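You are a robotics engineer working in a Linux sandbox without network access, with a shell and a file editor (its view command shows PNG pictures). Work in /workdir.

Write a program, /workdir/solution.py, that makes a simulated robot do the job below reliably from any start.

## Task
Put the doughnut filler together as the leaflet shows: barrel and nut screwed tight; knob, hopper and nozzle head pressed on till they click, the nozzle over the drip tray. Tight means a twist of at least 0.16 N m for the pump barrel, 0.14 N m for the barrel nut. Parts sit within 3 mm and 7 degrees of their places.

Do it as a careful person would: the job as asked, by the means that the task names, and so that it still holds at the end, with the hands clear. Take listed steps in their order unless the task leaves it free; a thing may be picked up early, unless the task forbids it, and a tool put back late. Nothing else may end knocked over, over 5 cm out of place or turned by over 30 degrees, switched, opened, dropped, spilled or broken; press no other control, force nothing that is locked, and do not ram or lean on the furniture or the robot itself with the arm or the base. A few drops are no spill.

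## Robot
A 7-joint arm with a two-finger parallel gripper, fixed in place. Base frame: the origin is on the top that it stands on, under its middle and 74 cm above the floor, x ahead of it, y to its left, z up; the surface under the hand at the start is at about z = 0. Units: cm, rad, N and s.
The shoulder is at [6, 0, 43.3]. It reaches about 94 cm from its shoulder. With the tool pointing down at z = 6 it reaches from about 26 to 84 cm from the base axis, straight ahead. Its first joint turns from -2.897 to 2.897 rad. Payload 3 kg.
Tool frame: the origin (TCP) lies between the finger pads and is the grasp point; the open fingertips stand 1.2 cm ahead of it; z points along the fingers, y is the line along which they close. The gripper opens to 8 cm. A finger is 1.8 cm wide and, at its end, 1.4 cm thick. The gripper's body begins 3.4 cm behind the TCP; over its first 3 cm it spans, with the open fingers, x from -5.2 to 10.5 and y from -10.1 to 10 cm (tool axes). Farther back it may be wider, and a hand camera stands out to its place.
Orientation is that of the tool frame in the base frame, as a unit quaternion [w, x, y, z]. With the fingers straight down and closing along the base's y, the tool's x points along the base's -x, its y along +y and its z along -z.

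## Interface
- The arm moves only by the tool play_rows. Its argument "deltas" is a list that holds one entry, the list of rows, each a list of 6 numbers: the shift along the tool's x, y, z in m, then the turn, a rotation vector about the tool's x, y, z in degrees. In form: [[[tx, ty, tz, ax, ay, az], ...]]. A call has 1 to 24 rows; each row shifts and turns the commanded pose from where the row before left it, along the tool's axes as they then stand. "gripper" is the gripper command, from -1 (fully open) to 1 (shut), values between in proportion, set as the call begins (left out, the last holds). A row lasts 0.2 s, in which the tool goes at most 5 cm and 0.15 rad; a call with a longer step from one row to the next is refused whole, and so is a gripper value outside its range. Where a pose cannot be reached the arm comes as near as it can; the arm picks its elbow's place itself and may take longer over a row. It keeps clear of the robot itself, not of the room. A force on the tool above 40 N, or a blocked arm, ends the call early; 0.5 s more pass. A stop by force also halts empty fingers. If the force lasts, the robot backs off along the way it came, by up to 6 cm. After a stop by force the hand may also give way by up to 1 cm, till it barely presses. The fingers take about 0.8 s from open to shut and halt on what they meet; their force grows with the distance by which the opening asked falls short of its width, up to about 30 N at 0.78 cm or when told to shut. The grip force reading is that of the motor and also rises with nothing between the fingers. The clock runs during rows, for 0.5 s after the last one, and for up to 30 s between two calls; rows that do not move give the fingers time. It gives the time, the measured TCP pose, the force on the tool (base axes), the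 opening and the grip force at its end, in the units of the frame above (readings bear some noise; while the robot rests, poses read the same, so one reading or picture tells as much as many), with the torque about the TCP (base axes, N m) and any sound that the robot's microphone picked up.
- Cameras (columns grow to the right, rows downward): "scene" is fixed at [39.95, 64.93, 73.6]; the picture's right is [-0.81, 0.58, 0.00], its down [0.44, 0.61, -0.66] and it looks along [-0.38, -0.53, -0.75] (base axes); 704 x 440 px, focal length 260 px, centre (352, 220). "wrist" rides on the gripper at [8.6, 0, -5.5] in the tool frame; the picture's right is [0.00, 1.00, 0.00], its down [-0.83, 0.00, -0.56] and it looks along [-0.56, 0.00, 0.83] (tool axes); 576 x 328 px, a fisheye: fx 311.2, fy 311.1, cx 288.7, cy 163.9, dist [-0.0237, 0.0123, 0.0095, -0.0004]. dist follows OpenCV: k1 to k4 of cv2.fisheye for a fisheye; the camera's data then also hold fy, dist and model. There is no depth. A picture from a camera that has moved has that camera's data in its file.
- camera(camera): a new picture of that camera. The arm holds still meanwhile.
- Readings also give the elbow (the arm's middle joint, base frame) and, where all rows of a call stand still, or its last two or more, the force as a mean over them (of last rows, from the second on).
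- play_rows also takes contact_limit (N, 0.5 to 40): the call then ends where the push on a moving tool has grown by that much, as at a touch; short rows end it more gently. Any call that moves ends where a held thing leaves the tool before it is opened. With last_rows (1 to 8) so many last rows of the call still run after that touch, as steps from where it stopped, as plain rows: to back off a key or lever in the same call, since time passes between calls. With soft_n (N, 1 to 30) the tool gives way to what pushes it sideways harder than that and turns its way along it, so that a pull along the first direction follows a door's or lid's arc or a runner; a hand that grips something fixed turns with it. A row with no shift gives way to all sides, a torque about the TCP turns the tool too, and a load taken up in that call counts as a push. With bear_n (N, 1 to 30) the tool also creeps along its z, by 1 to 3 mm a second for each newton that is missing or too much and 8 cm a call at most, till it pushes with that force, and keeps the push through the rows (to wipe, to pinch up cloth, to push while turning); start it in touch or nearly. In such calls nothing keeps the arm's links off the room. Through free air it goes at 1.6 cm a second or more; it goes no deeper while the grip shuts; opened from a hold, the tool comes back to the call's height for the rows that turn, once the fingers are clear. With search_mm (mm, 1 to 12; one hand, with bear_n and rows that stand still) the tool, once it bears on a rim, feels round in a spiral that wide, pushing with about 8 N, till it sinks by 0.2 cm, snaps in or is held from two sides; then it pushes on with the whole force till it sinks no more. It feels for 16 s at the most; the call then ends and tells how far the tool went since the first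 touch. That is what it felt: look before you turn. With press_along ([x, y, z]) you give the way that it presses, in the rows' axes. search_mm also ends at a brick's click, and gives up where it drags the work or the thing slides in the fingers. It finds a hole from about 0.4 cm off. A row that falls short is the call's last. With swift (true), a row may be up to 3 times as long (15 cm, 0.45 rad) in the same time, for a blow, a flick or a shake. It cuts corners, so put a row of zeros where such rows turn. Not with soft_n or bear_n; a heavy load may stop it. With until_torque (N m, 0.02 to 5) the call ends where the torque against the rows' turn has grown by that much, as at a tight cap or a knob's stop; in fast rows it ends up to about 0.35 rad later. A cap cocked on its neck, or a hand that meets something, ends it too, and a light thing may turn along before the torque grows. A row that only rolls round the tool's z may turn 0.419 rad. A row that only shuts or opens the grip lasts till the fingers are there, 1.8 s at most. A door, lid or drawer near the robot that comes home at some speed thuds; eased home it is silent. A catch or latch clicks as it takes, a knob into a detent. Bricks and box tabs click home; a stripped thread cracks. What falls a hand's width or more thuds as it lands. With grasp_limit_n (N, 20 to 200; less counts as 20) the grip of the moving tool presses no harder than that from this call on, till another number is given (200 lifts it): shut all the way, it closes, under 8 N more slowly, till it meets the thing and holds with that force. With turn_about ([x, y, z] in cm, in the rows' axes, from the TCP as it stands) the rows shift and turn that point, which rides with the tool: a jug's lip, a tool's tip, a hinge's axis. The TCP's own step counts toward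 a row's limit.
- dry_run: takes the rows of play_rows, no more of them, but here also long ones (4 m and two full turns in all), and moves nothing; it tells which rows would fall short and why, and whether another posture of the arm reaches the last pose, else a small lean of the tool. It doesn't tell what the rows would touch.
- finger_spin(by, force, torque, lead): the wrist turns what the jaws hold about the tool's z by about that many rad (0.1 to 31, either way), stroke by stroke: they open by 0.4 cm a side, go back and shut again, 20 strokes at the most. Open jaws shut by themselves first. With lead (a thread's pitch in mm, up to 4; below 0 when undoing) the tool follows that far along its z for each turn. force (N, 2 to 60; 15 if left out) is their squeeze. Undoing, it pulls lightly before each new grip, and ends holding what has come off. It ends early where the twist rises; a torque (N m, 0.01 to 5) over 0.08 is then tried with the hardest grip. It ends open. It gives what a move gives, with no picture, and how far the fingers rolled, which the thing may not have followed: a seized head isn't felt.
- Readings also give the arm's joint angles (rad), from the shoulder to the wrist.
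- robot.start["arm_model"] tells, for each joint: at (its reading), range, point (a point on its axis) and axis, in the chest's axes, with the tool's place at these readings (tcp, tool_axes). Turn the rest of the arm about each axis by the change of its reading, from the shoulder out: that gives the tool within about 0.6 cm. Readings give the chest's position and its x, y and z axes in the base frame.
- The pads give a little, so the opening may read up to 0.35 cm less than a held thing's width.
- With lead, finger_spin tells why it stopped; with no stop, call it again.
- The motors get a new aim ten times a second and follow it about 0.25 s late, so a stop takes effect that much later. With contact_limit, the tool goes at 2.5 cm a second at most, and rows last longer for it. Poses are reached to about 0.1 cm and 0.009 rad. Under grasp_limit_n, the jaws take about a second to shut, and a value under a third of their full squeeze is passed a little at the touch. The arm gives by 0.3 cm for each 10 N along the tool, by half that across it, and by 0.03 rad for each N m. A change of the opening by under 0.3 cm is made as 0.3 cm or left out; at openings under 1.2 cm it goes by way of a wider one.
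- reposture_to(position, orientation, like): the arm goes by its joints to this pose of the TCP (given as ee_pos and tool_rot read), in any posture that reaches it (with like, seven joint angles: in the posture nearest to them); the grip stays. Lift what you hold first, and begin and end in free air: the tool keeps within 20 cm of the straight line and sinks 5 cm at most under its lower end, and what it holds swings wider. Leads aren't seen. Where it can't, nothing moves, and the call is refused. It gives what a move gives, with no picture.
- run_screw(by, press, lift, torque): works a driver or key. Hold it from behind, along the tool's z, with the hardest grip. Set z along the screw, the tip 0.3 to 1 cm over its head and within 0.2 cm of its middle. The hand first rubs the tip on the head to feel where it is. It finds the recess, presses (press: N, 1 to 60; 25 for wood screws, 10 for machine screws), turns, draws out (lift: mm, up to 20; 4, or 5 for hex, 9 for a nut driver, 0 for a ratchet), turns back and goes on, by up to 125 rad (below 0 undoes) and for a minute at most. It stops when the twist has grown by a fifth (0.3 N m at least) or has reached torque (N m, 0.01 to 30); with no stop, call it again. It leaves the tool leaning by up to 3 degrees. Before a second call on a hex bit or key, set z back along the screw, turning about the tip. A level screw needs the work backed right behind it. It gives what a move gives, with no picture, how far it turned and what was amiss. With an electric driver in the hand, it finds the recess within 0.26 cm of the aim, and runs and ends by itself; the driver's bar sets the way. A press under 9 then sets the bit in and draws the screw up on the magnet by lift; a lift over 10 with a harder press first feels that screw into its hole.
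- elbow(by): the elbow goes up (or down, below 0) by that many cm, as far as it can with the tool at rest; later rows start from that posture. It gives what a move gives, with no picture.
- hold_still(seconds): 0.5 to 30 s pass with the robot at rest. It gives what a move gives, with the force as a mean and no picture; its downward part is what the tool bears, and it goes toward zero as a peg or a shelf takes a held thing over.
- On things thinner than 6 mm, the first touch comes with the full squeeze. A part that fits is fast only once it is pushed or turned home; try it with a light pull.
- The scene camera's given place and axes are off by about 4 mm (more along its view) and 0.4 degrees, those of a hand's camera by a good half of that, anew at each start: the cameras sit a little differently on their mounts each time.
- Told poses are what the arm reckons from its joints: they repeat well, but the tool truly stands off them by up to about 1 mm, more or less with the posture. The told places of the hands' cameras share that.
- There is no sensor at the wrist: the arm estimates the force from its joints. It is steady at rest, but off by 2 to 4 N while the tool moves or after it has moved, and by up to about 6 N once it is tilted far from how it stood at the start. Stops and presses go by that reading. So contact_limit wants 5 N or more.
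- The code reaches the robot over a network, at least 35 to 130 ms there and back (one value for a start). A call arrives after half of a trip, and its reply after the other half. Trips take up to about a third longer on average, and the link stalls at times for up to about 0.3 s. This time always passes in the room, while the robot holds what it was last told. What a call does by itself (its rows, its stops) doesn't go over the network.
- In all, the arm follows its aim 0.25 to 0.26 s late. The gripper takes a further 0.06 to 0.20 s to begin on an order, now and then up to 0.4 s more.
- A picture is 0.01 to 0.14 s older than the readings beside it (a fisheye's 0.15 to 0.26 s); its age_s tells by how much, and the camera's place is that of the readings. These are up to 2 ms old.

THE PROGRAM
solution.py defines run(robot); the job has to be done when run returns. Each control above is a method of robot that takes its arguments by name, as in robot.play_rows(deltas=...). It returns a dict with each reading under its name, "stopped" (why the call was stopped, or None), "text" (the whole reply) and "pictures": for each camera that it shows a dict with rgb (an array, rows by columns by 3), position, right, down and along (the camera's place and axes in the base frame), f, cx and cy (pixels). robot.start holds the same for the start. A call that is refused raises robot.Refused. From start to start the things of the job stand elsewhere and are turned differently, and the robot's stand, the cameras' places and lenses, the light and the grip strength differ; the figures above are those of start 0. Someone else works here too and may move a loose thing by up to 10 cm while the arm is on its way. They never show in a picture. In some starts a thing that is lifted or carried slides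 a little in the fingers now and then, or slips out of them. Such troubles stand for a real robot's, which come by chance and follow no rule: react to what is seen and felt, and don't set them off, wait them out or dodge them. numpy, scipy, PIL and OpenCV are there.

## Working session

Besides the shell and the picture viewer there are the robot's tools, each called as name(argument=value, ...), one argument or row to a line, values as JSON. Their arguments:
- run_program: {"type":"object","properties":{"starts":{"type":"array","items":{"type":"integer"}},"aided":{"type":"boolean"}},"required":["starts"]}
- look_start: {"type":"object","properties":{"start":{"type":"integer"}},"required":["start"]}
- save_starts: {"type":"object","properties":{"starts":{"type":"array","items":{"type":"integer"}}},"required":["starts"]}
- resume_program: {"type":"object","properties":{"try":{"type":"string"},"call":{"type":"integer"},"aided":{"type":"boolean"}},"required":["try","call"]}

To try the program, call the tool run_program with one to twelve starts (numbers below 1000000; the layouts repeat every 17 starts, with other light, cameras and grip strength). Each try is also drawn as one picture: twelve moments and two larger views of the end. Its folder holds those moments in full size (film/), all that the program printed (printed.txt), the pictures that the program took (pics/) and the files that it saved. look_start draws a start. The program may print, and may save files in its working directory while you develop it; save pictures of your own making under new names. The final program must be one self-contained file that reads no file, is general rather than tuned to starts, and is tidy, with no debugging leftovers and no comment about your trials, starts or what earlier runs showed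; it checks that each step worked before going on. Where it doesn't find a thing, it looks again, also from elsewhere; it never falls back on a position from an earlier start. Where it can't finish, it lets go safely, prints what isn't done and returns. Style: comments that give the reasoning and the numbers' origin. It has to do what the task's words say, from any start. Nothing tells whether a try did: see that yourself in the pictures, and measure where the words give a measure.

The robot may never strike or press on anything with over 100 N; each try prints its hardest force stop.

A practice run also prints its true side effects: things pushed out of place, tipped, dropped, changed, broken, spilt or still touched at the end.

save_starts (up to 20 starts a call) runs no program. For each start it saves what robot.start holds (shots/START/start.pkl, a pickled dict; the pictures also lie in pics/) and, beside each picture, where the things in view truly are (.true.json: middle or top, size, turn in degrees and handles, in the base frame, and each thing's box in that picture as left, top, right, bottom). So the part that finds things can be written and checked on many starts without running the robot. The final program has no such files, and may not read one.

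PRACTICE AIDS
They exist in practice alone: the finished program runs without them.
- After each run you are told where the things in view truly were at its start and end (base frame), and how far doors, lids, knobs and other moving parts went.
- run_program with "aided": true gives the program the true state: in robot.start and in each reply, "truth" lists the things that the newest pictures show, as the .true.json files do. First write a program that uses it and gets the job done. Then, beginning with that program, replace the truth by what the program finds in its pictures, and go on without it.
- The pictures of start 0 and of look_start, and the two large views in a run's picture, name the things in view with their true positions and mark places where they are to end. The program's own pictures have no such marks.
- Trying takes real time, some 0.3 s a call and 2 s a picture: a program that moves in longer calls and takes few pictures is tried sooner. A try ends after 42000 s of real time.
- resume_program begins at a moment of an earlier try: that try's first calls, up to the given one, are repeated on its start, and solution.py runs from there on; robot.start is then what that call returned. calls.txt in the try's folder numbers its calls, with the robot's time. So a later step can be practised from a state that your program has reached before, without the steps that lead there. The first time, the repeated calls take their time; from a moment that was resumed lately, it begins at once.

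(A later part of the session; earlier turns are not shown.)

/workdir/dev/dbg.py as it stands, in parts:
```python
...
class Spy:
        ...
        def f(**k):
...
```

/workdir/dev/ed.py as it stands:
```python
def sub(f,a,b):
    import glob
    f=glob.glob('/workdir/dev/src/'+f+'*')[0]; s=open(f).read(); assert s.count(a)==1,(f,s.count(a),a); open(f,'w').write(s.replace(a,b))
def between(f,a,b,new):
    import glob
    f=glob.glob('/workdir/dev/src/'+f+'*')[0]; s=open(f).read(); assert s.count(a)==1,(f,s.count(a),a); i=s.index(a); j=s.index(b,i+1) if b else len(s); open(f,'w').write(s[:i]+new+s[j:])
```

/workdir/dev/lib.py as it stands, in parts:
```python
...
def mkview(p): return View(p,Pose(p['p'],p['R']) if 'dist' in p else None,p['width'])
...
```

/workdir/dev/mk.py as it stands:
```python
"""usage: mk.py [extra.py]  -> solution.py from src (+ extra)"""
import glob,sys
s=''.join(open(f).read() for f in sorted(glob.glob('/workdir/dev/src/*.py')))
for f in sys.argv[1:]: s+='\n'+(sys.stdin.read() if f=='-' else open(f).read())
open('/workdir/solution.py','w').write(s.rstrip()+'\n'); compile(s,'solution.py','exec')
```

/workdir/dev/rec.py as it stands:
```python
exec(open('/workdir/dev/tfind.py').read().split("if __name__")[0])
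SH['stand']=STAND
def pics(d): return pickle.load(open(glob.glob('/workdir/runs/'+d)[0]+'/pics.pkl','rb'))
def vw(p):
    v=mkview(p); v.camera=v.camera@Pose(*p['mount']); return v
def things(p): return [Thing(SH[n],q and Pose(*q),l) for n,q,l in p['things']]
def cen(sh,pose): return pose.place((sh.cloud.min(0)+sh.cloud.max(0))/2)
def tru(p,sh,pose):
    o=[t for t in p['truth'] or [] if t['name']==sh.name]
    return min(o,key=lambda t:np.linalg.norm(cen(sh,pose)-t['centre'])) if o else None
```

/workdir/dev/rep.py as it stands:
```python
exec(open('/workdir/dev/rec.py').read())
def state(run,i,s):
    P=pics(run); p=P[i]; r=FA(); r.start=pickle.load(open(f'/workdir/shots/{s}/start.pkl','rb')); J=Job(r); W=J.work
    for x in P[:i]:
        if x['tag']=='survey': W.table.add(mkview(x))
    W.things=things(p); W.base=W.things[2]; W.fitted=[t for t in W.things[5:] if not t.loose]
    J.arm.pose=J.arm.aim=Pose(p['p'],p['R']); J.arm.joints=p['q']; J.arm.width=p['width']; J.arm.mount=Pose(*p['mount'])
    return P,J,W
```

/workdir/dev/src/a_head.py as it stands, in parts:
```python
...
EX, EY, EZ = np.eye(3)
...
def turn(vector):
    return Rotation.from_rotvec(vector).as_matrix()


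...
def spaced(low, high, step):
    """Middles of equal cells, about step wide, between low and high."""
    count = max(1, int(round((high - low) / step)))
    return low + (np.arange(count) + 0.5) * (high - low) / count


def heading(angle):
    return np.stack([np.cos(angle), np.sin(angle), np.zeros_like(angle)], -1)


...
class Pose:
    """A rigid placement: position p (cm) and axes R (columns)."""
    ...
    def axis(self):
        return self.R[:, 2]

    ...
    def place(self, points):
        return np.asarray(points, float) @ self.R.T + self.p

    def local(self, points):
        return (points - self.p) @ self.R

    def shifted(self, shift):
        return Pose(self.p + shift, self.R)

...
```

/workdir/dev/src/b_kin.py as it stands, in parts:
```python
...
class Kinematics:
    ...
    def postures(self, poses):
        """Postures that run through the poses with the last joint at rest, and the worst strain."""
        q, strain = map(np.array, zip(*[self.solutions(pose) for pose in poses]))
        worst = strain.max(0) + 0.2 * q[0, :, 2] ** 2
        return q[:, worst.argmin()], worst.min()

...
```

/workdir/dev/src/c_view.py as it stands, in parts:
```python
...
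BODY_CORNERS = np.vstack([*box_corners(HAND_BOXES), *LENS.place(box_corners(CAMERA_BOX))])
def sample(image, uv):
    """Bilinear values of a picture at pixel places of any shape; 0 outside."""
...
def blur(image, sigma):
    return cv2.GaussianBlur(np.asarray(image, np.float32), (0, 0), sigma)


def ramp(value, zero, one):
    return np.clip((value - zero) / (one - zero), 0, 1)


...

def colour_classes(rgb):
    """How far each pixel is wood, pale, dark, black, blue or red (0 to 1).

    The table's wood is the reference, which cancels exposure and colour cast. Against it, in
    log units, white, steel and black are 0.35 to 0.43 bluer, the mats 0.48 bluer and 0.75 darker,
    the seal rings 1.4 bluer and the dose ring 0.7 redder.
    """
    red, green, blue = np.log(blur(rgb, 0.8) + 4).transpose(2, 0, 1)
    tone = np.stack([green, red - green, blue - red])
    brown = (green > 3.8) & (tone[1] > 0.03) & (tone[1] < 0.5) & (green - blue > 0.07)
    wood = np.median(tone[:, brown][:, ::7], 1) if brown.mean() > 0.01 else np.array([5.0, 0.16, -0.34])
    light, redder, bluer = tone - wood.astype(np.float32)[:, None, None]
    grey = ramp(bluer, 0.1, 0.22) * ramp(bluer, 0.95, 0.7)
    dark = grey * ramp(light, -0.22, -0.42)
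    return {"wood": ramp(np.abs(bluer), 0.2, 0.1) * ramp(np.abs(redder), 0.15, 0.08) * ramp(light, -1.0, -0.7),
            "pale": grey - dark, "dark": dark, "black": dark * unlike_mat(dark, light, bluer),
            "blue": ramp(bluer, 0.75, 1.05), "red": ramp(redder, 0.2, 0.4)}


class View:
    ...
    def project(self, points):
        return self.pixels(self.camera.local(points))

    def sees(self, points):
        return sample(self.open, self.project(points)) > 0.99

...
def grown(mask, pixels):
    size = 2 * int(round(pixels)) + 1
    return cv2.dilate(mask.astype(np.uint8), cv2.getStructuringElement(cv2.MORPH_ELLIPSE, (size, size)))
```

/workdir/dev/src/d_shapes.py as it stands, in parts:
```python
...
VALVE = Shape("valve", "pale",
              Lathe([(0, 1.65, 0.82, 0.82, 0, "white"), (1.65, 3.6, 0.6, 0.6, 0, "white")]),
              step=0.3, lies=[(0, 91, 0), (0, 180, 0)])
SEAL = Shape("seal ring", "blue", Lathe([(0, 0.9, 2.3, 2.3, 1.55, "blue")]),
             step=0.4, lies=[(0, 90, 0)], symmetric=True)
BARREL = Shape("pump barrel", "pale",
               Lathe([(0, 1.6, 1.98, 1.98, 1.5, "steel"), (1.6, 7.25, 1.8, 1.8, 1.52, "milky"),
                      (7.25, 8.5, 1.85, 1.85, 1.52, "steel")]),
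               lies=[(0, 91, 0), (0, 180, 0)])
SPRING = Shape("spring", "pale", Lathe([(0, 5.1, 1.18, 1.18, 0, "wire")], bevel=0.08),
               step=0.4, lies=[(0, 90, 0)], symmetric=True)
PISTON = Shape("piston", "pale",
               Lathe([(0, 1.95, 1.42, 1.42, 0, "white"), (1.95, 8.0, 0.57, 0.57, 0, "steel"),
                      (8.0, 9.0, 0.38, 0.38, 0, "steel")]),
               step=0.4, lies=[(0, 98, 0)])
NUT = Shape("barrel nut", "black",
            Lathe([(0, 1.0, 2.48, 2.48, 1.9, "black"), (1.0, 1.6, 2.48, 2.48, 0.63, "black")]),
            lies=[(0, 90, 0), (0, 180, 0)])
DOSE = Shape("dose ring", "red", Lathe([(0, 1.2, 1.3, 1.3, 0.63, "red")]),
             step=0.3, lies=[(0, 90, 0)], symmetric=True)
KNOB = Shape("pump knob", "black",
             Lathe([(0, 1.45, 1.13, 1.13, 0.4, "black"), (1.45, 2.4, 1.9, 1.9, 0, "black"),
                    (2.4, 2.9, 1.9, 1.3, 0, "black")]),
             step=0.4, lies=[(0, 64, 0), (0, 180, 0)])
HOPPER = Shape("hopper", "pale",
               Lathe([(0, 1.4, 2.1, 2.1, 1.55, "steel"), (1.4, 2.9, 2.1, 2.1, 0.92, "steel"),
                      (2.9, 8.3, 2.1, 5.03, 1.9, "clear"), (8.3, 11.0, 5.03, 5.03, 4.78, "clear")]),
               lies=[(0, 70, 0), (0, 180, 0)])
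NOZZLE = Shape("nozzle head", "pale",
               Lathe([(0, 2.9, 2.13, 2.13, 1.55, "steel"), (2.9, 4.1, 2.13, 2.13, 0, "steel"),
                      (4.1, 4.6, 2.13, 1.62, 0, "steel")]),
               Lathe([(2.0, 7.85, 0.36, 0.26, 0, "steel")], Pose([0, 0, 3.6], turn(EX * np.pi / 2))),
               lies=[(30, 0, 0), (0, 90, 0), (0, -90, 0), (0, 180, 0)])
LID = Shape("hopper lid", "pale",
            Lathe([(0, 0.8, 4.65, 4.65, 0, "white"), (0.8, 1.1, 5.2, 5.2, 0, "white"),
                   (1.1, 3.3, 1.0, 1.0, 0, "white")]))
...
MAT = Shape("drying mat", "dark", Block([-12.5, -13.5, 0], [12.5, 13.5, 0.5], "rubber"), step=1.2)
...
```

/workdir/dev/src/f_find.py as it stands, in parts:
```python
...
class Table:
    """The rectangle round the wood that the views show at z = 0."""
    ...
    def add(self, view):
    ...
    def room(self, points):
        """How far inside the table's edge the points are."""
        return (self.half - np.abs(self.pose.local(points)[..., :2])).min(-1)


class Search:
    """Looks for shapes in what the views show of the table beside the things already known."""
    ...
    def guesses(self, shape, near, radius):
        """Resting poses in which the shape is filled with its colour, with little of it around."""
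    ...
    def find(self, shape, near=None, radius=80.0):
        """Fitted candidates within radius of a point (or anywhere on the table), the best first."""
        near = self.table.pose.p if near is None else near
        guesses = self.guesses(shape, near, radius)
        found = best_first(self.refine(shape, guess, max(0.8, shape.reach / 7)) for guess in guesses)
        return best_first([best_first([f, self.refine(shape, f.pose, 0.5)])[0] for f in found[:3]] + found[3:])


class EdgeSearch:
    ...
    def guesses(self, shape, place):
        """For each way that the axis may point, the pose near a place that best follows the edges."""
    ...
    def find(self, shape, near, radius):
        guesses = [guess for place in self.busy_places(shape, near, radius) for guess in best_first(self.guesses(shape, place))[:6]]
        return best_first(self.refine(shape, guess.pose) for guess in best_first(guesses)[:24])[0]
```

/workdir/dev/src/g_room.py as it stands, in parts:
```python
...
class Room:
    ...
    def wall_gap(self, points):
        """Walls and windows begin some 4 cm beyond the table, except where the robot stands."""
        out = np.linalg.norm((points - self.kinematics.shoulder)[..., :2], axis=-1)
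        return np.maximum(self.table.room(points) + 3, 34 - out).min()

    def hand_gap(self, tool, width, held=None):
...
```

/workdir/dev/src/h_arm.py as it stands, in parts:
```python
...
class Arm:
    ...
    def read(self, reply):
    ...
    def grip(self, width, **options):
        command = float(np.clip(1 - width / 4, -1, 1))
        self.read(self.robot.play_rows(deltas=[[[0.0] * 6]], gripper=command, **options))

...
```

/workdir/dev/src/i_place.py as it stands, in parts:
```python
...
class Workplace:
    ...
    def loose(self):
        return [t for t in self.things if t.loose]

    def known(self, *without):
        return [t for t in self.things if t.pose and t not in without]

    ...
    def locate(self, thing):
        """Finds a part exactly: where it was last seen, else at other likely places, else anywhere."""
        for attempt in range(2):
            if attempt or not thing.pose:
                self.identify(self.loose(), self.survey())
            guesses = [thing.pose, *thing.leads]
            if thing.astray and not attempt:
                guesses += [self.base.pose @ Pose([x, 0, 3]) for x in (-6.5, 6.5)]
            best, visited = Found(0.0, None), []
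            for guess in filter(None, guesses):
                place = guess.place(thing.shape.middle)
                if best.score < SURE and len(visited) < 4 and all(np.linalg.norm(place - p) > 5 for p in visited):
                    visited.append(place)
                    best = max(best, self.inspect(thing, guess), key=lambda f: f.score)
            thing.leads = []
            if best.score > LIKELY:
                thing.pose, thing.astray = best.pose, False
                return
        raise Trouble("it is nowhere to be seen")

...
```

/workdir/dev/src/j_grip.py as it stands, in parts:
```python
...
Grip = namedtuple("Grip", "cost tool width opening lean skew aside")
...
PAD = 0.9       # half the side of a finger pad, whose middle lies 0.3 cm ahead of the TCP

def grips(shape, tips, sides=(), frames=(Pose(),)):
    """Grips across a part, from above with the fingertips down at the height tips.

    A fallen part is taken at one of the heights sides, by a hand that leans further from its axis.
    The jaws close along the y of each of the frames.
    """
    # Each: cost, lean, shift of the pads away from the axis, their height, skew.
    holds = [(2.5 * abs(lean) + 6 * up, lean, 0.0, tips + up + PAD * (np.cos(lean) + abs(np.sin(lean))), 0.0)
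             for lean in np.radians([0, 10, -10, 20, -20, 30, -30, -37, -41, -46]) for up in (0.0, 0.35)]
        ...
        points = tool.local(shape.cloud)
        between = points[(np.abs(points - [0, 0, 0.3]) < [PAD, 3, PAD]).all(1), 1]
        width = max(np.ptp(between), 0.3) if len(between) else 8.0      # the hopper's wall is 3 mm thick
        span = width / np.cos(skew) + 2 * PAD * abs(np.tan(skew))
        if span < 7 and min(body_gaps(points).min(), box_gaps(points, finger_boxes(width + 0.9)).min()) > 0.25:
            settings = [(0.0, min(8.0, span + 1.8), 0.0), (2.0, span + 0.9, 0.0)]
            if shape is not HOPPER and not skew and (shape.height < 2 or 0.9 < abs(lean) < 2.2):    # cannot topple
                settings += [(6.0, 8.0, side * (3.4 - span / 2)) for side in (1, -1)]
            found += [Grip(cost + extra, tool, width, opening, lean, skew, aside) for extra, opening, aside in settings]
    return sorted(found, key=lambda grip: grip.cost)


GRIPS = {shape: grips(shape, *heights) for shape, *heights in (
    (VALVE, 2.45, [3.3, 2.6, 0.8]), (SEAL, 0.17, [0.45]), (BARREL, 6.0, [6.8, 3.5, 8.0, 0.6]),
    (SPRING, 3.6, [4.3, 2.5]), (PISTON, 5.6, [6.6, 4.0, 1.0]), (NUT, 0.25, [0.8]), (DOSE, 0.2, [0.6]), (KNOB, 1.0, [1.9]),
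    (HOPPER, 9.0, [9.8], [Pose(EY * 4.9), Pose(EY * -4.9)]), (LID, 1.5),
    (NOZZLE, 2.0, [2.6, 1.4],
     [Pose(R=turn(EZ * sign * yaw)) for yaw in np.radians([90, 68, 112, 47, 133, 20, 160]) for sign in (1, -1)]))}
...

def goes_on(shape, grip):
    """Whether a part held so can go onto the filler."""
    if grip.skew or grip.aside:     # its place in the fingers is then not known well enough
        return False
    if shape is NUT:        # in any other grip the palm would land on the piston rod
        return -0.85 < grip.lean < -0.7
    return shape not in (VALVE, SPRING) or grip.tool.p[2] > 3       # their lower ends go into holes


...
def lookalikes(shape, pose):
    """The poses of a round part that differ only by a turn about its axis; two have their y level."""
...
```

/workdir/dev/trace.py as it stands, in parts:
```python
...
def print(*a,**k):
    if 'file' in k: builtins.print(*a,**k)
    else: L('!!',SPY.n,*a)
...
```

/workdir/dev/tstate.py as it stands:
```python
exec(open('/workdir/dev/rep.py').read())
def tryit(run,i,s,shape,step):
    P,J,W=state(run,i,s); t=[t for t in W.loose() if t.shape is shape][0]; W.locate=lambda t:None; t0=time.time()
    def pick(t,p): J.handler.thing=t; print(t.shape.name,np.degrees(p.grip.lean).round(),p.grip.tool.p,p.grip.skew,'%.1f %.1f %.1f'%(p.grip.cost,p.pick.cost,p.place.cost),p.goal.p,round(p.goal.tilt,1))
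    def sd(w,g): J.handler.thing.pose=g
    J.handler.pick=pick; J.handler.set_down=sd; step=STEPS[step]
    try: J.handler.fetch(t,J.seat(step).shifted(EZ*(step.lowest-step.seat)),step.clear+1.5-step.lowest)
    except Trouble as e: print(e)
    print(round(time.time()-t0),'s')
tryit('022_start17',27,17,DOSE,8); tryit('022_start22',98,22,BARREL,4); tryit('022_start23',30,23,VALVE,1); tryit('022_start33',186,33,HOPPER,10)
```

```bash
cd /workdir && cat > /tmp/t.py <<'E'
exec(open('/workdir/dev/rec.py').read())
P=pics('031_start42'); c=np.array([59.3,-19.4,1.3]); ims=[]
for i,p in enumerate(P[:20]):
    v=vw(p); u=v.project(c[None])[0]
    if 30<u[0]<546 and 30<u[1]<298 and v.camera.local(c)[2]>0:
        x,y=u.astype(int); s=np.s_[y-30:y+30,x-30:x+30]; print(i,end=' ')
        ims.append(np.vstack([np.clip(p['rgb'][s][:,:,::-1]*2.0,0,255).astype(np.uint8),np.dstack([(v.colours['black'][s]*255).astype(np.uint8)]*3)]))
cv2.imwrite('a.png',cv2.resize(np.hstack(ims),None,fx=2.5,fy=2.5,interpolation=cv2.INTER_CUBIC))
E
rm -f a.png; python3 /tmp/t.py
```

```text
0 2 11 12 13 18 
```

View /workdir/a.png

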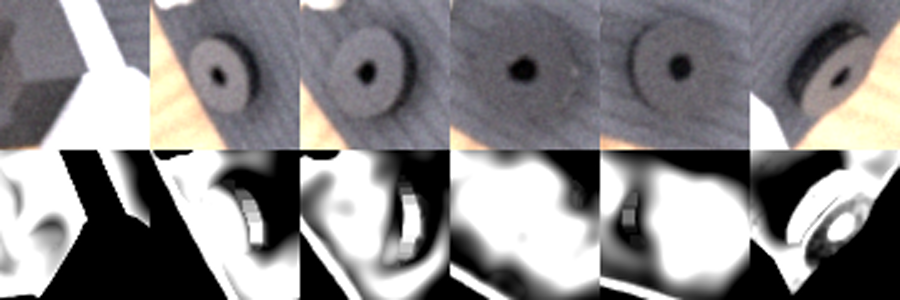

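```bash
cd /workdir && cat > dev/tblack.py <<'E'
exec(open('/workdir/dev/rec.py').read())
import re
runs={}
for d in sorted(glob.glob('/workdir/runs/0[2-9]*_start*')):
    if os.path.exists(d+'/pics.pkl') and d.split('/')[-1]>'022': runs[int(d.split('start')[1])]=d.split('/')[-1]
sel=list(map(int,sys.argv[2:])) or sorted(runs)[int(sys.argv[1])::2]
for s in sel:
    P=pics(runs[s]); n=[i for i,p in enumerate(P) if p['tag']!='survey'][0]; k=[i for i,p in enumerate(P) if p['tag']=='inspect'][0]
    if not P[0]['truth']: continue
    V=[mkview(p) for p in P[:n]]
    for v in V: v.camera=v.camera@Pose(*P[k]['mount'])
    T=Table(V[0],P[3]['p'])
    for v in V: T.add(v)
    th=things(P[k]); out=[]
    for shape in (NUT,KNOB):
        tr=[t for p in P[:n] for t in p['truth'] if t['name']==shape.name][-1]; c=np.array(tr['centre'])
        S=Search(V,T,[(t.shape,t.pose) for t in th[:12] if t.pose and t.shape is not MAT]); t0=time.time()
        F=S.find(shape); ok=[np.linalg.norm(cen(shape,f.pose)-c)<1.2 for f in F]
        good=max([f.score for f,o in zip(F,ok) if o],default=0); bad=max([f.score for f in F if np.linalg.norm(cen(shape,f.pose)-c)>3],default=0)
        out.append('%s%d/%d'%('m' if c[2]>shape.height/2+.3 else '',100*good,100*bad))
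    print(s,*out,end=' | ',flush=True)
E
sed -i '1a import os' dev/tblack.py; (python3 dev/tblack.py 0 > /tmp/f1 2>&1 & python3 dev/tblack.py 1 > /tmp/f2 2>&1; wait); cat /tmp/f1 /tmp/f2
```

```text
10 74/25 53/48 | 17 76/22 53/38 | 20 m43/19 54/17 | 23 72/24 62/41 | 27 70/25 42/49 | 29 82/30 56/37 | 33 m42/26 0/22 | 41 m20/25 56/20 | 43 68/22 59/36 | 47 69/22 52/38 | 53 m33/24 m29/31 | 12 76/30 57/36 | 19 m46/24 m31/30 | 22 m57/20 59/31 | 24 m45/27 61/23 | 28 72/23 57/40 | 31 m42/30 56/18 | 35 m63/26 58/42 | 42 m0/23 60/16 | 45 75/22 59/46 | 49 71/28 m29/43 | 
```

```bash
cd /workdir && cat > /tmp/t.py <<'E'
exec(open('/workdir/dev/rec.py').read())
rows=[]
def unlike_mat(dark, light, bluer):
    sure = dark > 0.9
    mat_light, mat_blue = np.median([light[sure], bluer[sure]], 1) if sure.mean() > 0.05 else (-0.75, 0.48)
    without_ribs = cv2.morphologyEx(light, cv2.MORPH_CLOSE, np.ones((5, 5)))
    slope = cv2.Sobel(light, -1, 1, 0, scale=1 / 8) + 1j * cv2.Sobel(light, -1, 0, 1, scale=1 / 8)
    grain = sure * (slope / np.maximum(np.abs(slope), 0.015)) ** 2
    parallel = np.hypot(blur(grain.real, 5), blur(grain.imag, 5))
    print('%.2f %.2f %.2f'%(mat_light,mat_blue,np.median(parallel[sure])))
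    global M; M=np.dstack([ramp(mat_blue - blur(bluer, 2.5), 0.02, 0.08), ramp(mat_light - without_ribs, 0.25, 0.55),ramp(parallel, 0.45, 0.2)])*dark[...,None]
    return M.max(2)
for r,i in [('031_start42',2),('031_start42',12),('031_start41',12)]:
    p=pics(r)[i]; v=vw(p); rows.append(np.vstack([np.clip(p['rgb'][:,:,::-1]*1.6,0,255).astype(np.uint8),(M*255).astype(np.uint8)]))
cv2.imwrite('a.png',cv2.resize(np.hstack(rows),None,fx=.75,fy=.75,interpolation=cv2.INTER_AREA))
E
rm -f a.png; python3 /tmp/t.py;  sed -n '/^class EdgeSearch/,$p' dev/src/f_find.py; grep -n -A14 "def edge_energy" dev/src/c_view.py; grep -n -B1 -A3 "self.slopes\|self.tensor\|self.energy" dev/src/c_view.py | head -20
```

```text
-0.66 0.49 0.36
-0.76 0.48 0.38
-0.71 0.48 0.43
class EdgeSearch:
    """Looks for a part in any pose, also on top of like-coloured things, by its edges.

    The edges that the other things explain are struck from the views.
    """

    def __init__(self, views, others):
        self.views, self.edges = [copy(view) for view in views], {}
        for view in self.views:
            explained = np.zeros(view.open.shape, np.uint8)
            for thing in others:
                if thing.shape in (BASE, STAND):
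                    columns, rows = outline(thing.shape, thing.pose, view).uv.round().astype(int).T
                    explained[rows, columns] = 1
                elif thing.shape is not MAT:
                    explained |= view.silhouette(thing.shape, thing.pose)
                else:       # only its ribs: a part in front of it keeps its outline
                    explained |= view.silhouette(MAT, thing.pose) & (1 - grown(view.colours["dark"] < 0.5, 6))
            view.screens = [t for t in others if t.shape is not MAT]
            view.tensor = view.tensor * (1 - grown(explained, 2)[..., None])
            # All edges with a contrast over 3 % a pixel count alike.
            energy = view.tensor[..., 0] + view.tensor[..., 2] + (0.03 * view.level) ** 2
            self.edges[view] = view.tensor / energy[..., None]

    def busy_places(self, shape, near, radius):
        """Points round which the views agree on edges of the part's colour."""
        plane = grid(near - radius, near + radius, 0.7).reshape(-1, 3)
        points = np.vstack([plane + EZ * height for height in np.arange(0.7, 16, 0.7)])
        total = count = 0.0
        for view, edges in self.edges.items():
            busy = (edges[..., 0] + edges[..., 2]) * ramp(blur(view.colours[shape.colour], 3), 0.1, 0.3)
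            seen = view.sees(points)
            for base in [t for t in view.screens if t.shape is BASE]:
                seen &= BASE.in_sight(base.pose.local(points), base.pose.local(view.camera.p))
            total += seen * np.sqrt(sample(blur(busy, 0.3 * shape.reach * view.scale(near)), view.project(points)))
            count += seen
        merit = total / np.maximum(count + 0.5, 3.5)
        for _ in range(8):
            place = points[merit.argmax()]
            merit[np.linalg.norm(points - place, axis=1) < 1.2 * shape.reach] = 0
            yield place

    def guesses(self, shape, place):
        """For each way that the axis may point, the pose near a place that best follows the edges."""
        step = shape.reach / 5
        shifts = step * (np.indices((7, 7, 7)).reshape(3, -1).T - 3)
        blurred = {v: blur(self.edges[v], 0.5 * step * v.scale(place)) for v in self.views if v.sees(place)}
        for tilt in np.radians(range(0, 91 if shape.symmetric else 181, 18)):
            for yaw in spaced(0, 2 * np.pi, 0.35 / (np.sin(tilt) + 1e-3)):
                R = turn(EZ * yaw) @ turn(EY * tilt)
                pose, scores = Pose(place - R @ shape.middle, R), np.zeros(len(shifts))
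                for view, tensor in blurred.items():
                    edge = outline(shape, pose, view, screened=False)
                    some = slice(None, None, 1 + len(edge.points) // 40)
                    met = crossing(sample(tensor, view.project(edge.points[some] + shifts[:, None])), edge.normals[some])
                    scores += np.sqrt(met.clip(0, 0.3)).sum(1) / (met.shape[1] + 3)
                yield Found(scores.max(), pose.shifted(shifts[scores.argmax()]))

    def refine(self, shape, pose):
        """Fits a guess; one that is mostly hidden, or of another colour, scores nothing."""
        views = self.views
        for reach in (shape.reach / 4, shape.reach / 6, 0.3):
            pose = fit(shape, pose, views, [reach] * 3 + [0.15] * 3, reach)
            if not shape.round:
                pose = max(turned_about(pose, pose.axis, pose.p), key=lambda p: edge_match(shape, p, views))
        tint = max(sample(v.colours[shape.colour], v.project(pose.place(shape.cloud))).mean() for v in views)
        plain = ramp(share_in_sight(shape, pose, views), 0.3, 0.6) * ramp(tint, 0.2, 0.5)
        return Found(plain * edge_match(shape, pose, views), pose)

    def find(self, shape, near, radius):
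        guesses = [guess for place in self.busy_places(shape, near, radius) for guess in best_first(self.guesses(shape, place))[:6]]
        return best_first(self.refine(shape, guess.pose) for guess in best_first(guesses)[:24])[0]


143:    def edge_energy(self, uv, normals, offsets):
144-        """Squared contrast per pixel of edges that cross the normals, at offsets along them."""
145-        t = sample(self.tensor, uv[:, None] + normals[:, None] * offsets[:, None])
146-        across = np.maximum(crossing(t, normals[:, None]), 0) ** 2 / (t[..., 0] + t[..., 2] + 1e-6)
147-        return across / np.maximum(sample(self.level, uv), 25)[:, None] ** 2
148-
149-    def region(self, polygons, convex=True):
150-        """The pixels that these 3-D polygons cover."""
151-        mask = np.zeros(self.open.shape, np.uint8)
152-        for polygon in polygons:
153-            uv = np.clip(self.project(polygon), -5000, 5000).round().astype(np.int32)
154-            cv2.fillPoly(mask, [cv2.convexHull(uv) if convex else uv], 1)
155-        return mask
156-
157-    def silhouette(self, shape, pose):
119-        gx, gy = (cv2.Sobel(channels, -1, *order, scale=1 / 8) for order in ((1, 0), (0, 1)))
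120:        self.tensor = np.dstack([(gx * gx).sum(2), (gx * gy).sum(2), (gy * gy).sum(2)]) * self.open[..., None]
121-        self.level = blur(channels[..., 0], 4) + 25
122-        self.colours = colour_classes(self.rgb)
123-
--
144-        """Squared contrast per pixel of edges that cross the normals, at offsets along them."""
145:        t = sample(self.tensor, uv[:, None] + normals[:, None] * offsets[:, None])
146-        across = np.maximum(crossing(t, normals[:, None]), 0) ** 2 / (t[..., 0] + t[..., 2] + 1e-6)
147-        return across / np.maximum(sample(self.level, uv), 25)[:, None] ** 2
148-
```

View /workdir/a.png

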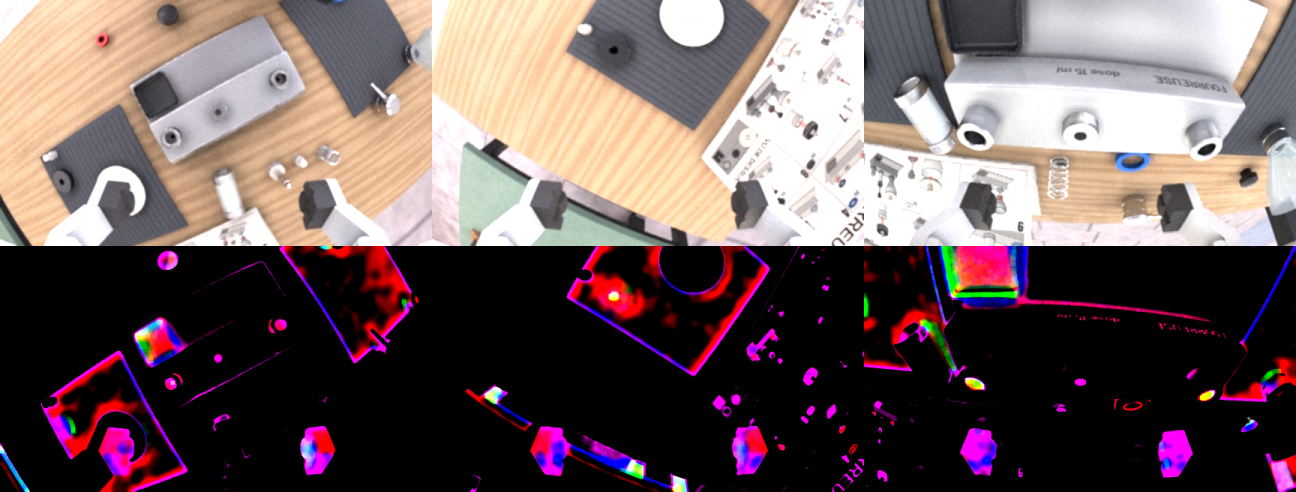

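```bash
cd /workdir && cat > /tmp/t.py <<'E'
exec(open('/workdir/dev/rec.py').read())
um=unlike_mat
def unlike_mat(dark, light, bluer):
    global M; M=np.dstack([light,bluer]); return um(dark,light,bluer)
for r,c in [('031_start42',[59.3,-19.4,2.1]),('031_start41',[66,-22.2,2.1]),('031_start53',[54.1,-11.5,2.1]),('031_start53',[11.3,29.7,3.3])]:
    o=[]
    for p in pics(r)[:19]:
        v=vw(p); pts=c+(1.5 if c[2]<3 else .8)*heading(spaced(0,6.28,.3)); uv=v.project(pts)
        if v.sees(pts).all(): o.append('%.2f,%.2f'%tuple(sample(M,uv).mean(0)))
    print(r,*o)
E
python3 /tmp/t.py
```

```text
031_start42 -0.47,0.39 -0.68,0.44 -1.04,0.45 -0.96,0.43 -0.29,0.30
031_start41 -0.69,0.47 -0.67,0.45 -0.97,0.45 -0.84,0.41 -0.74,0.44 -0.82,0.40 -0.65,0.43
031_start53 -0.79,0.48 -0.91,0.45 -0.71,0.34 -0.52,0.30 -0.84,0.35 -0.41,0.37 -0.65,0.37
031_start53 -0.74,0.50 -0.75,0.48 -0.89,0.46 -0.95,0.45 0.28,0.38
```

```bash
cd /workdir && python3 - <<'E'
s=open('dev/tblack.py').read()
s=s.replace("runs={}\n",'''VAR=int(os.environ.get('VAR',0))
if VAR:
  def unlike_mat(dark, light, bluer):
    sure = dark > 0.9
    without_ribs = cv2.morphologyEx(light, cv2.MORPH_CLOSE, np.ones((5, 5) if VAR==1 else (3,3)))
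    slope = cv2.Sobel(light, -1, 1, 0, scale=1 / 8) + 1j * cv2.Sobel(light, -1, 0, 1, scale=1 / 8)
    grain = sure * (slope / np.maximum(np.abs(slope), 0.015)) ** 2
    if VAR>=3: grain=grain*(1-grown(np.abs(slope)>0.09,2))
    parallel = np.hypot(blur(grain.real, 5), blur(grain.imag, 5))
    if VAR>=4: parallel/=blur(1-grown(~sure,2),5)+.05
    mat_light, mat_blue, ribs = np.median([light[sure], bluer[sure], parallel[sure]], 1) if sure.mean() > 0.05 else (-0.75, 0.48, .5)
    return np.max([ramp(mat_blue - blur(bluer, 2.5), 0.02, 0.08), ramp(mat_light - without_ribs, 0.25, 0.55),ramp(parallel/ribs, 0.75, 0.4)],0)
runs={}
''')
open('dev/tblack.py','w').write(s)
E
for p in "1 2" "3 4"; do for v in $p; do VAR=$v python3 dev/tblack.py 0 20 33 41 53 19 22 24 31 35 42 49 > /tmp/f$v 2>&1 & done; wait; done; for v in 1 2 3 4; do tail -3 /tmp/f$v; echo; done
```

```text
20 m46/18 50/18 | 33 m46/25 0/25 | 41 m42/24 53/20 | 53 m48/21 m30/32 | 19 m49/21 m31/30 | 22 m57/19 57/31 | 24 m46/26 59/25 | 31 m47/29 53/27 | 35 m64/26 58/42 | 42 m42/21 59/23 | 49 71/28 m30/43 | 
20 m49/18 50/26 | 33 m49/25 0/25 | 41 m45/24 53/20 | 53 m51/21 m31/32 | 19 m51/21 m32/30 | 22 m59/20 57/31 | 24 m51/26 59/26 | 31 m51/29 53/28 | 35 m65/26 58/41 | 42 m45/23 59/23 | 49 71/28 m31/43 | 
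20 m45/18 49/25 | 33 m51/24 0/24 | 41 m46/24 53/23 | 53 m49/19 m33/28 | 19 m50/20 m34/25 | 22 m58/22 57/32 | 24 m50/25 58/26 | 31 m49/29 53/30 | 35 m62/26 58/41 | 42 m50/24 58/25 | 49 71/29 m33/43 | 
20 m41/18 49/21 | 33 m49/24 0/26 | 41 m45/23 53/20 | 53 m46/21 m32/27 | 19 m46/22 m33/23 | 22 m58/20 57/30 | 24 m48/25 58/24 | 31 m46/29 53/27 | 35 m61/26 58/41 | 42 m49/23 58/23 | 49 71/28 m33/43 | 
```

```bash
cd /workdir && python3 - <<'E'
exec(open('dev/ed.py').read())
between('c_','''    mat_light, mat_blue = np.median''','def colour_classes','''    without_ribs = cv2.morphologyEx(light, cv2.MORPH_CLOSE, np.ones((3, 3)))
    slope = cv2.Sobel(light, -1, 1, 0, scale=1 / 8) + 1j * cv2.Sobel(light, -1, 0, 1, scale=1 / 8)
    gentle = sure * (1 - grown(np.abs(slope) > 0.09, 2))       # steeper edges are no ribs
    grain = gentle * (slope / np.maximum(np.abs(slope), 0.015)) ** 2    # squared: opposite slopes agree
    parallel = np.hypot(blur(grain.real, 5), blur(grain.imag, 5)) + 1e-6
    mat_light, mat_blue, mat_ribs = -0.75, 0.48, 0.5
    if sure.mean() > 0.05:
        mat_light, mat_blue, mat_ribs = np.median([light[sure], bluer[sure], parallel[sure]], 1)
    return np.max([ramp(mat_blue - blur(bluer, 2.5), 0.02, 0.08), ramp(mat_light - without_ribs, 0.25, 0.55),
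                   ramp(parallel / mat_ribs, 0.75, 0.4)], 0)


''')
sub('i_','''                guesses += [self.base.pose @ Pose([x, 0, 3]) for x in (-6.5, 6.5)]
''','''                guesses += [self.base.pose @ Pose([x, 0, 3]) for x in (-6.5, 6.5)]
            if attempt and thing.shape.colour == "black":       # from afar it hardly shows on a mat
                guesses[2:2] = [t.pose @ Pose([x, 0, 0.5]) for t in self.known() if t.shape is MAT for x in (-6, 6)]
''')
sub('i_','len(visited) < 4 and','len(visited) < 4 + 3 * attempt and')
E
python3 dev/mk.py dev/dbg.py dev/trace.py; grep -n "^MAT" dev/src/d_shapes.py; ./lf 031_start47 '/== .* hopper/,+2p' | head -3; cat > /tmp/t.py <<'E'
exec(open('/workdir/dev/rep.py').read())
P=pics('031_start47'); i=[i for i,p in enumerate(P) if p['step']==10][4]
for s in (47,30):
  P,J,W=state('031_start47',i,s); t=[t for t in W.loose() if t.shape is HOPPER][0]; room=W.room(t); k=room.kinematics
  print(t.pose.p,t.pose.axis,W.table.room(t.middle),k.shoulder); res=[]
  for g in GRIPS[HOPPER]:
    for p in lookalikes(HOPPER,t.pose):
        tool=p@g.tool
        if tool.axis[2]<-.3:
            a=room.hand_gap(tool,g.opening)
            if a>-.5:
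                t2=tool.shifted(3*t.pose.axis); res.append((np.degrees(g.lean).round(),g.opening,tool.p[2],a,room.hand_gap(t2,g.opening),room.wall_gap(t2.place(BODY_CORNERS)),k.postures([t2.shifted(EZ),t2,tool])[1]))
  res=np.array(res); res=res[np.argsort(res[:,-1]-res[:,4])]; print(len(res)); print(res[:6].round(1))
E
python3 /tmp/t.py
```

```text
199:MAT = Shape("drying mat", "dark", Block([-12.5, -13.5, 0], [12.5, 13.5, 0.5], "rubber"), step=1.2)
== 468 hopper 882.5
 insp 474 124 hopper 0.49 [84.19 34.62 4.07] err[-0.01 -0.08 0.18] tilt70/70
 insp 486 130 hopper 0.48 [84.24 34.64 4.03] err[0.04 -0.06 0.14] tilt70/70
[79.131 32.975  2.41 ] [0.902 0.276 0.333] 11.610264732938525 [ 6.   -0.02 43.31]
54
[[226.    1.2   5.1  -0.1   0.9  14.2   1. ]
 [226.    2.1   5.1  -0.1   0.9  14.2   1. ]
 [226.    2.1   4.    0.    1.   14.9   1.2]
 [226.    1.2   4.    0.    1.   14.9   1.2]
 [221.    1.2   4.   -0.4   0.6  15.1   1.3]
 [221.    2.1   4.   -0.4   0.6  15.1   1.3]]
[79.131 32.975  2.41 ] [0.902 0.276 0.333] 11.610264732938525 [ 5.99  0.   43.3 ]
54
[[226.    1.2   5.1  -0.1   0.9  14.2   1. ]
 [226.    2.1   5.1  -0.1   0.9  14.2   1. ]
 [226.    2.1   4.    0.    1.   14.9   1.2]
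 [226.    1.2   4.    0.    1.   14.9   1.2]
 [221.    1.2   4.   -0.4   0.6  15.1   1.3]
 [221.    2.1   4.   -0.4   0.6  15.1   1.3]]
```

```bash
cd /workdir && grep -n -A3 "^HOPPER" dev/src/d_shapes.py | cut -c1-170; python3 - <<'E'
exec(open('dev/ed.py').read())
sub('j_','def grips(shape, tips, sides=(), frames=(Pose(),)):','def grips(shape, tips, sides=(), frames=(Pose(),), reluctance=0.0):')
sub('j_','''            found += [Grip(cost + extra, tool, width, opening, lean, skew, aside) for extra, opening, aside in settings]
    return sorted(found, key=lambda grip: grip.cost)
''','''            found += [Grip(reluctance + cost + extra, tool, width, opening, lean, skew, aside)
                      for extra, opening, aside in settings]
    return found
''')
between('j_','GRIPS = {shape','def goes_on','''BESIDE_SPOUT = [Pose(R=turn(EZ * sign * yaw)) for yaw in np.radians([90, 68, 112, 47, 133, 20, 160]) for sign in (1, -1)]
ON_SPOUT = [Pose([0, -3.6, 3.6], turn(EY * roll) @ turn(EZ * yaw))
            for roll, yaw in product([np.pi / 2, -np.pi / 2], repeat=2)]
# The hopper is held by its wall. Its neck and the nozzle's spout serve to lift them out of a bad place.
GRIPS = {shape: sorted([grip for way in ways for grip in grips(shape, *way)], key=lambda grip: grip.cost)
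         for shape, *ways in [
             (VALVE, (2.45, [3.3, 2.6, 0.8])),
             (SEAL, (0.17, [0.45])),
             (BARREL, (6.0, [6.8, 3.5, 8.0, 0.6])),
             (SPRING, (3.6, [4.3, 2.5])),
             (PISTON, (5.6, [6.6, 4.0, 1.0])),
             (NUT, (0.25, [0.8])),
             (DOSE, (0.2, [0.6])),
             (KNOB, (1.0, [1.9])),
             (HOPPER, (9.0, [9.8], [Pose(EY * 4.9), Pose(EY * -4.9)]), (0.4, [1.3], [Pose()], 6)),
             (NOZZLE, (2.0, [2.6, 1.4], BESIDE_SPOUT), (-PAD, [], ON_SPOUT, 12)),
             (LID, (1.5,))]}


''')
E
python3 dev/mk.py dev/dbg.py dev/trace.py; sed -i '$d' dev/tstate.py; cat > /tmp/t.py <<'E'
exec(open('/workdir/dev/tstate.py').read())
P=pics('031_start47'); i=[i for i,p in enumerate(P) if p['step']==10][4]
tryit('031_start47',i,47,HOPPER,10)
E
python3 /tmp/t.py
```

```text
174:HOPPER = Shape("hopper", "pale",
175-               Lathe([(0, 1.4, 2.1, 2.1, 1.55, "steel"), (1.4, 2.9, 2.1, 2.1, 0.92, "steel"),
176-                      (2.9, 8.3, 2.1, 5.03, 1.9, "clear"), (8.3, 11.0, 5.03, 5.03, 4.78, "clear")]),
177-               lies=[(0, 70, 0), (0, 180, 0)])
hopper 90.0 [-0.9  0.   1.3] 0.0 11.5 0.1 0.0 [52.476 40.584  1.959] 1.2
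hopper 20.0 [-0.103  4.9   10.435] 0.0 0.9 1.0 0.0 [58.163 -1.128  6.299] 0.0
3 s
```

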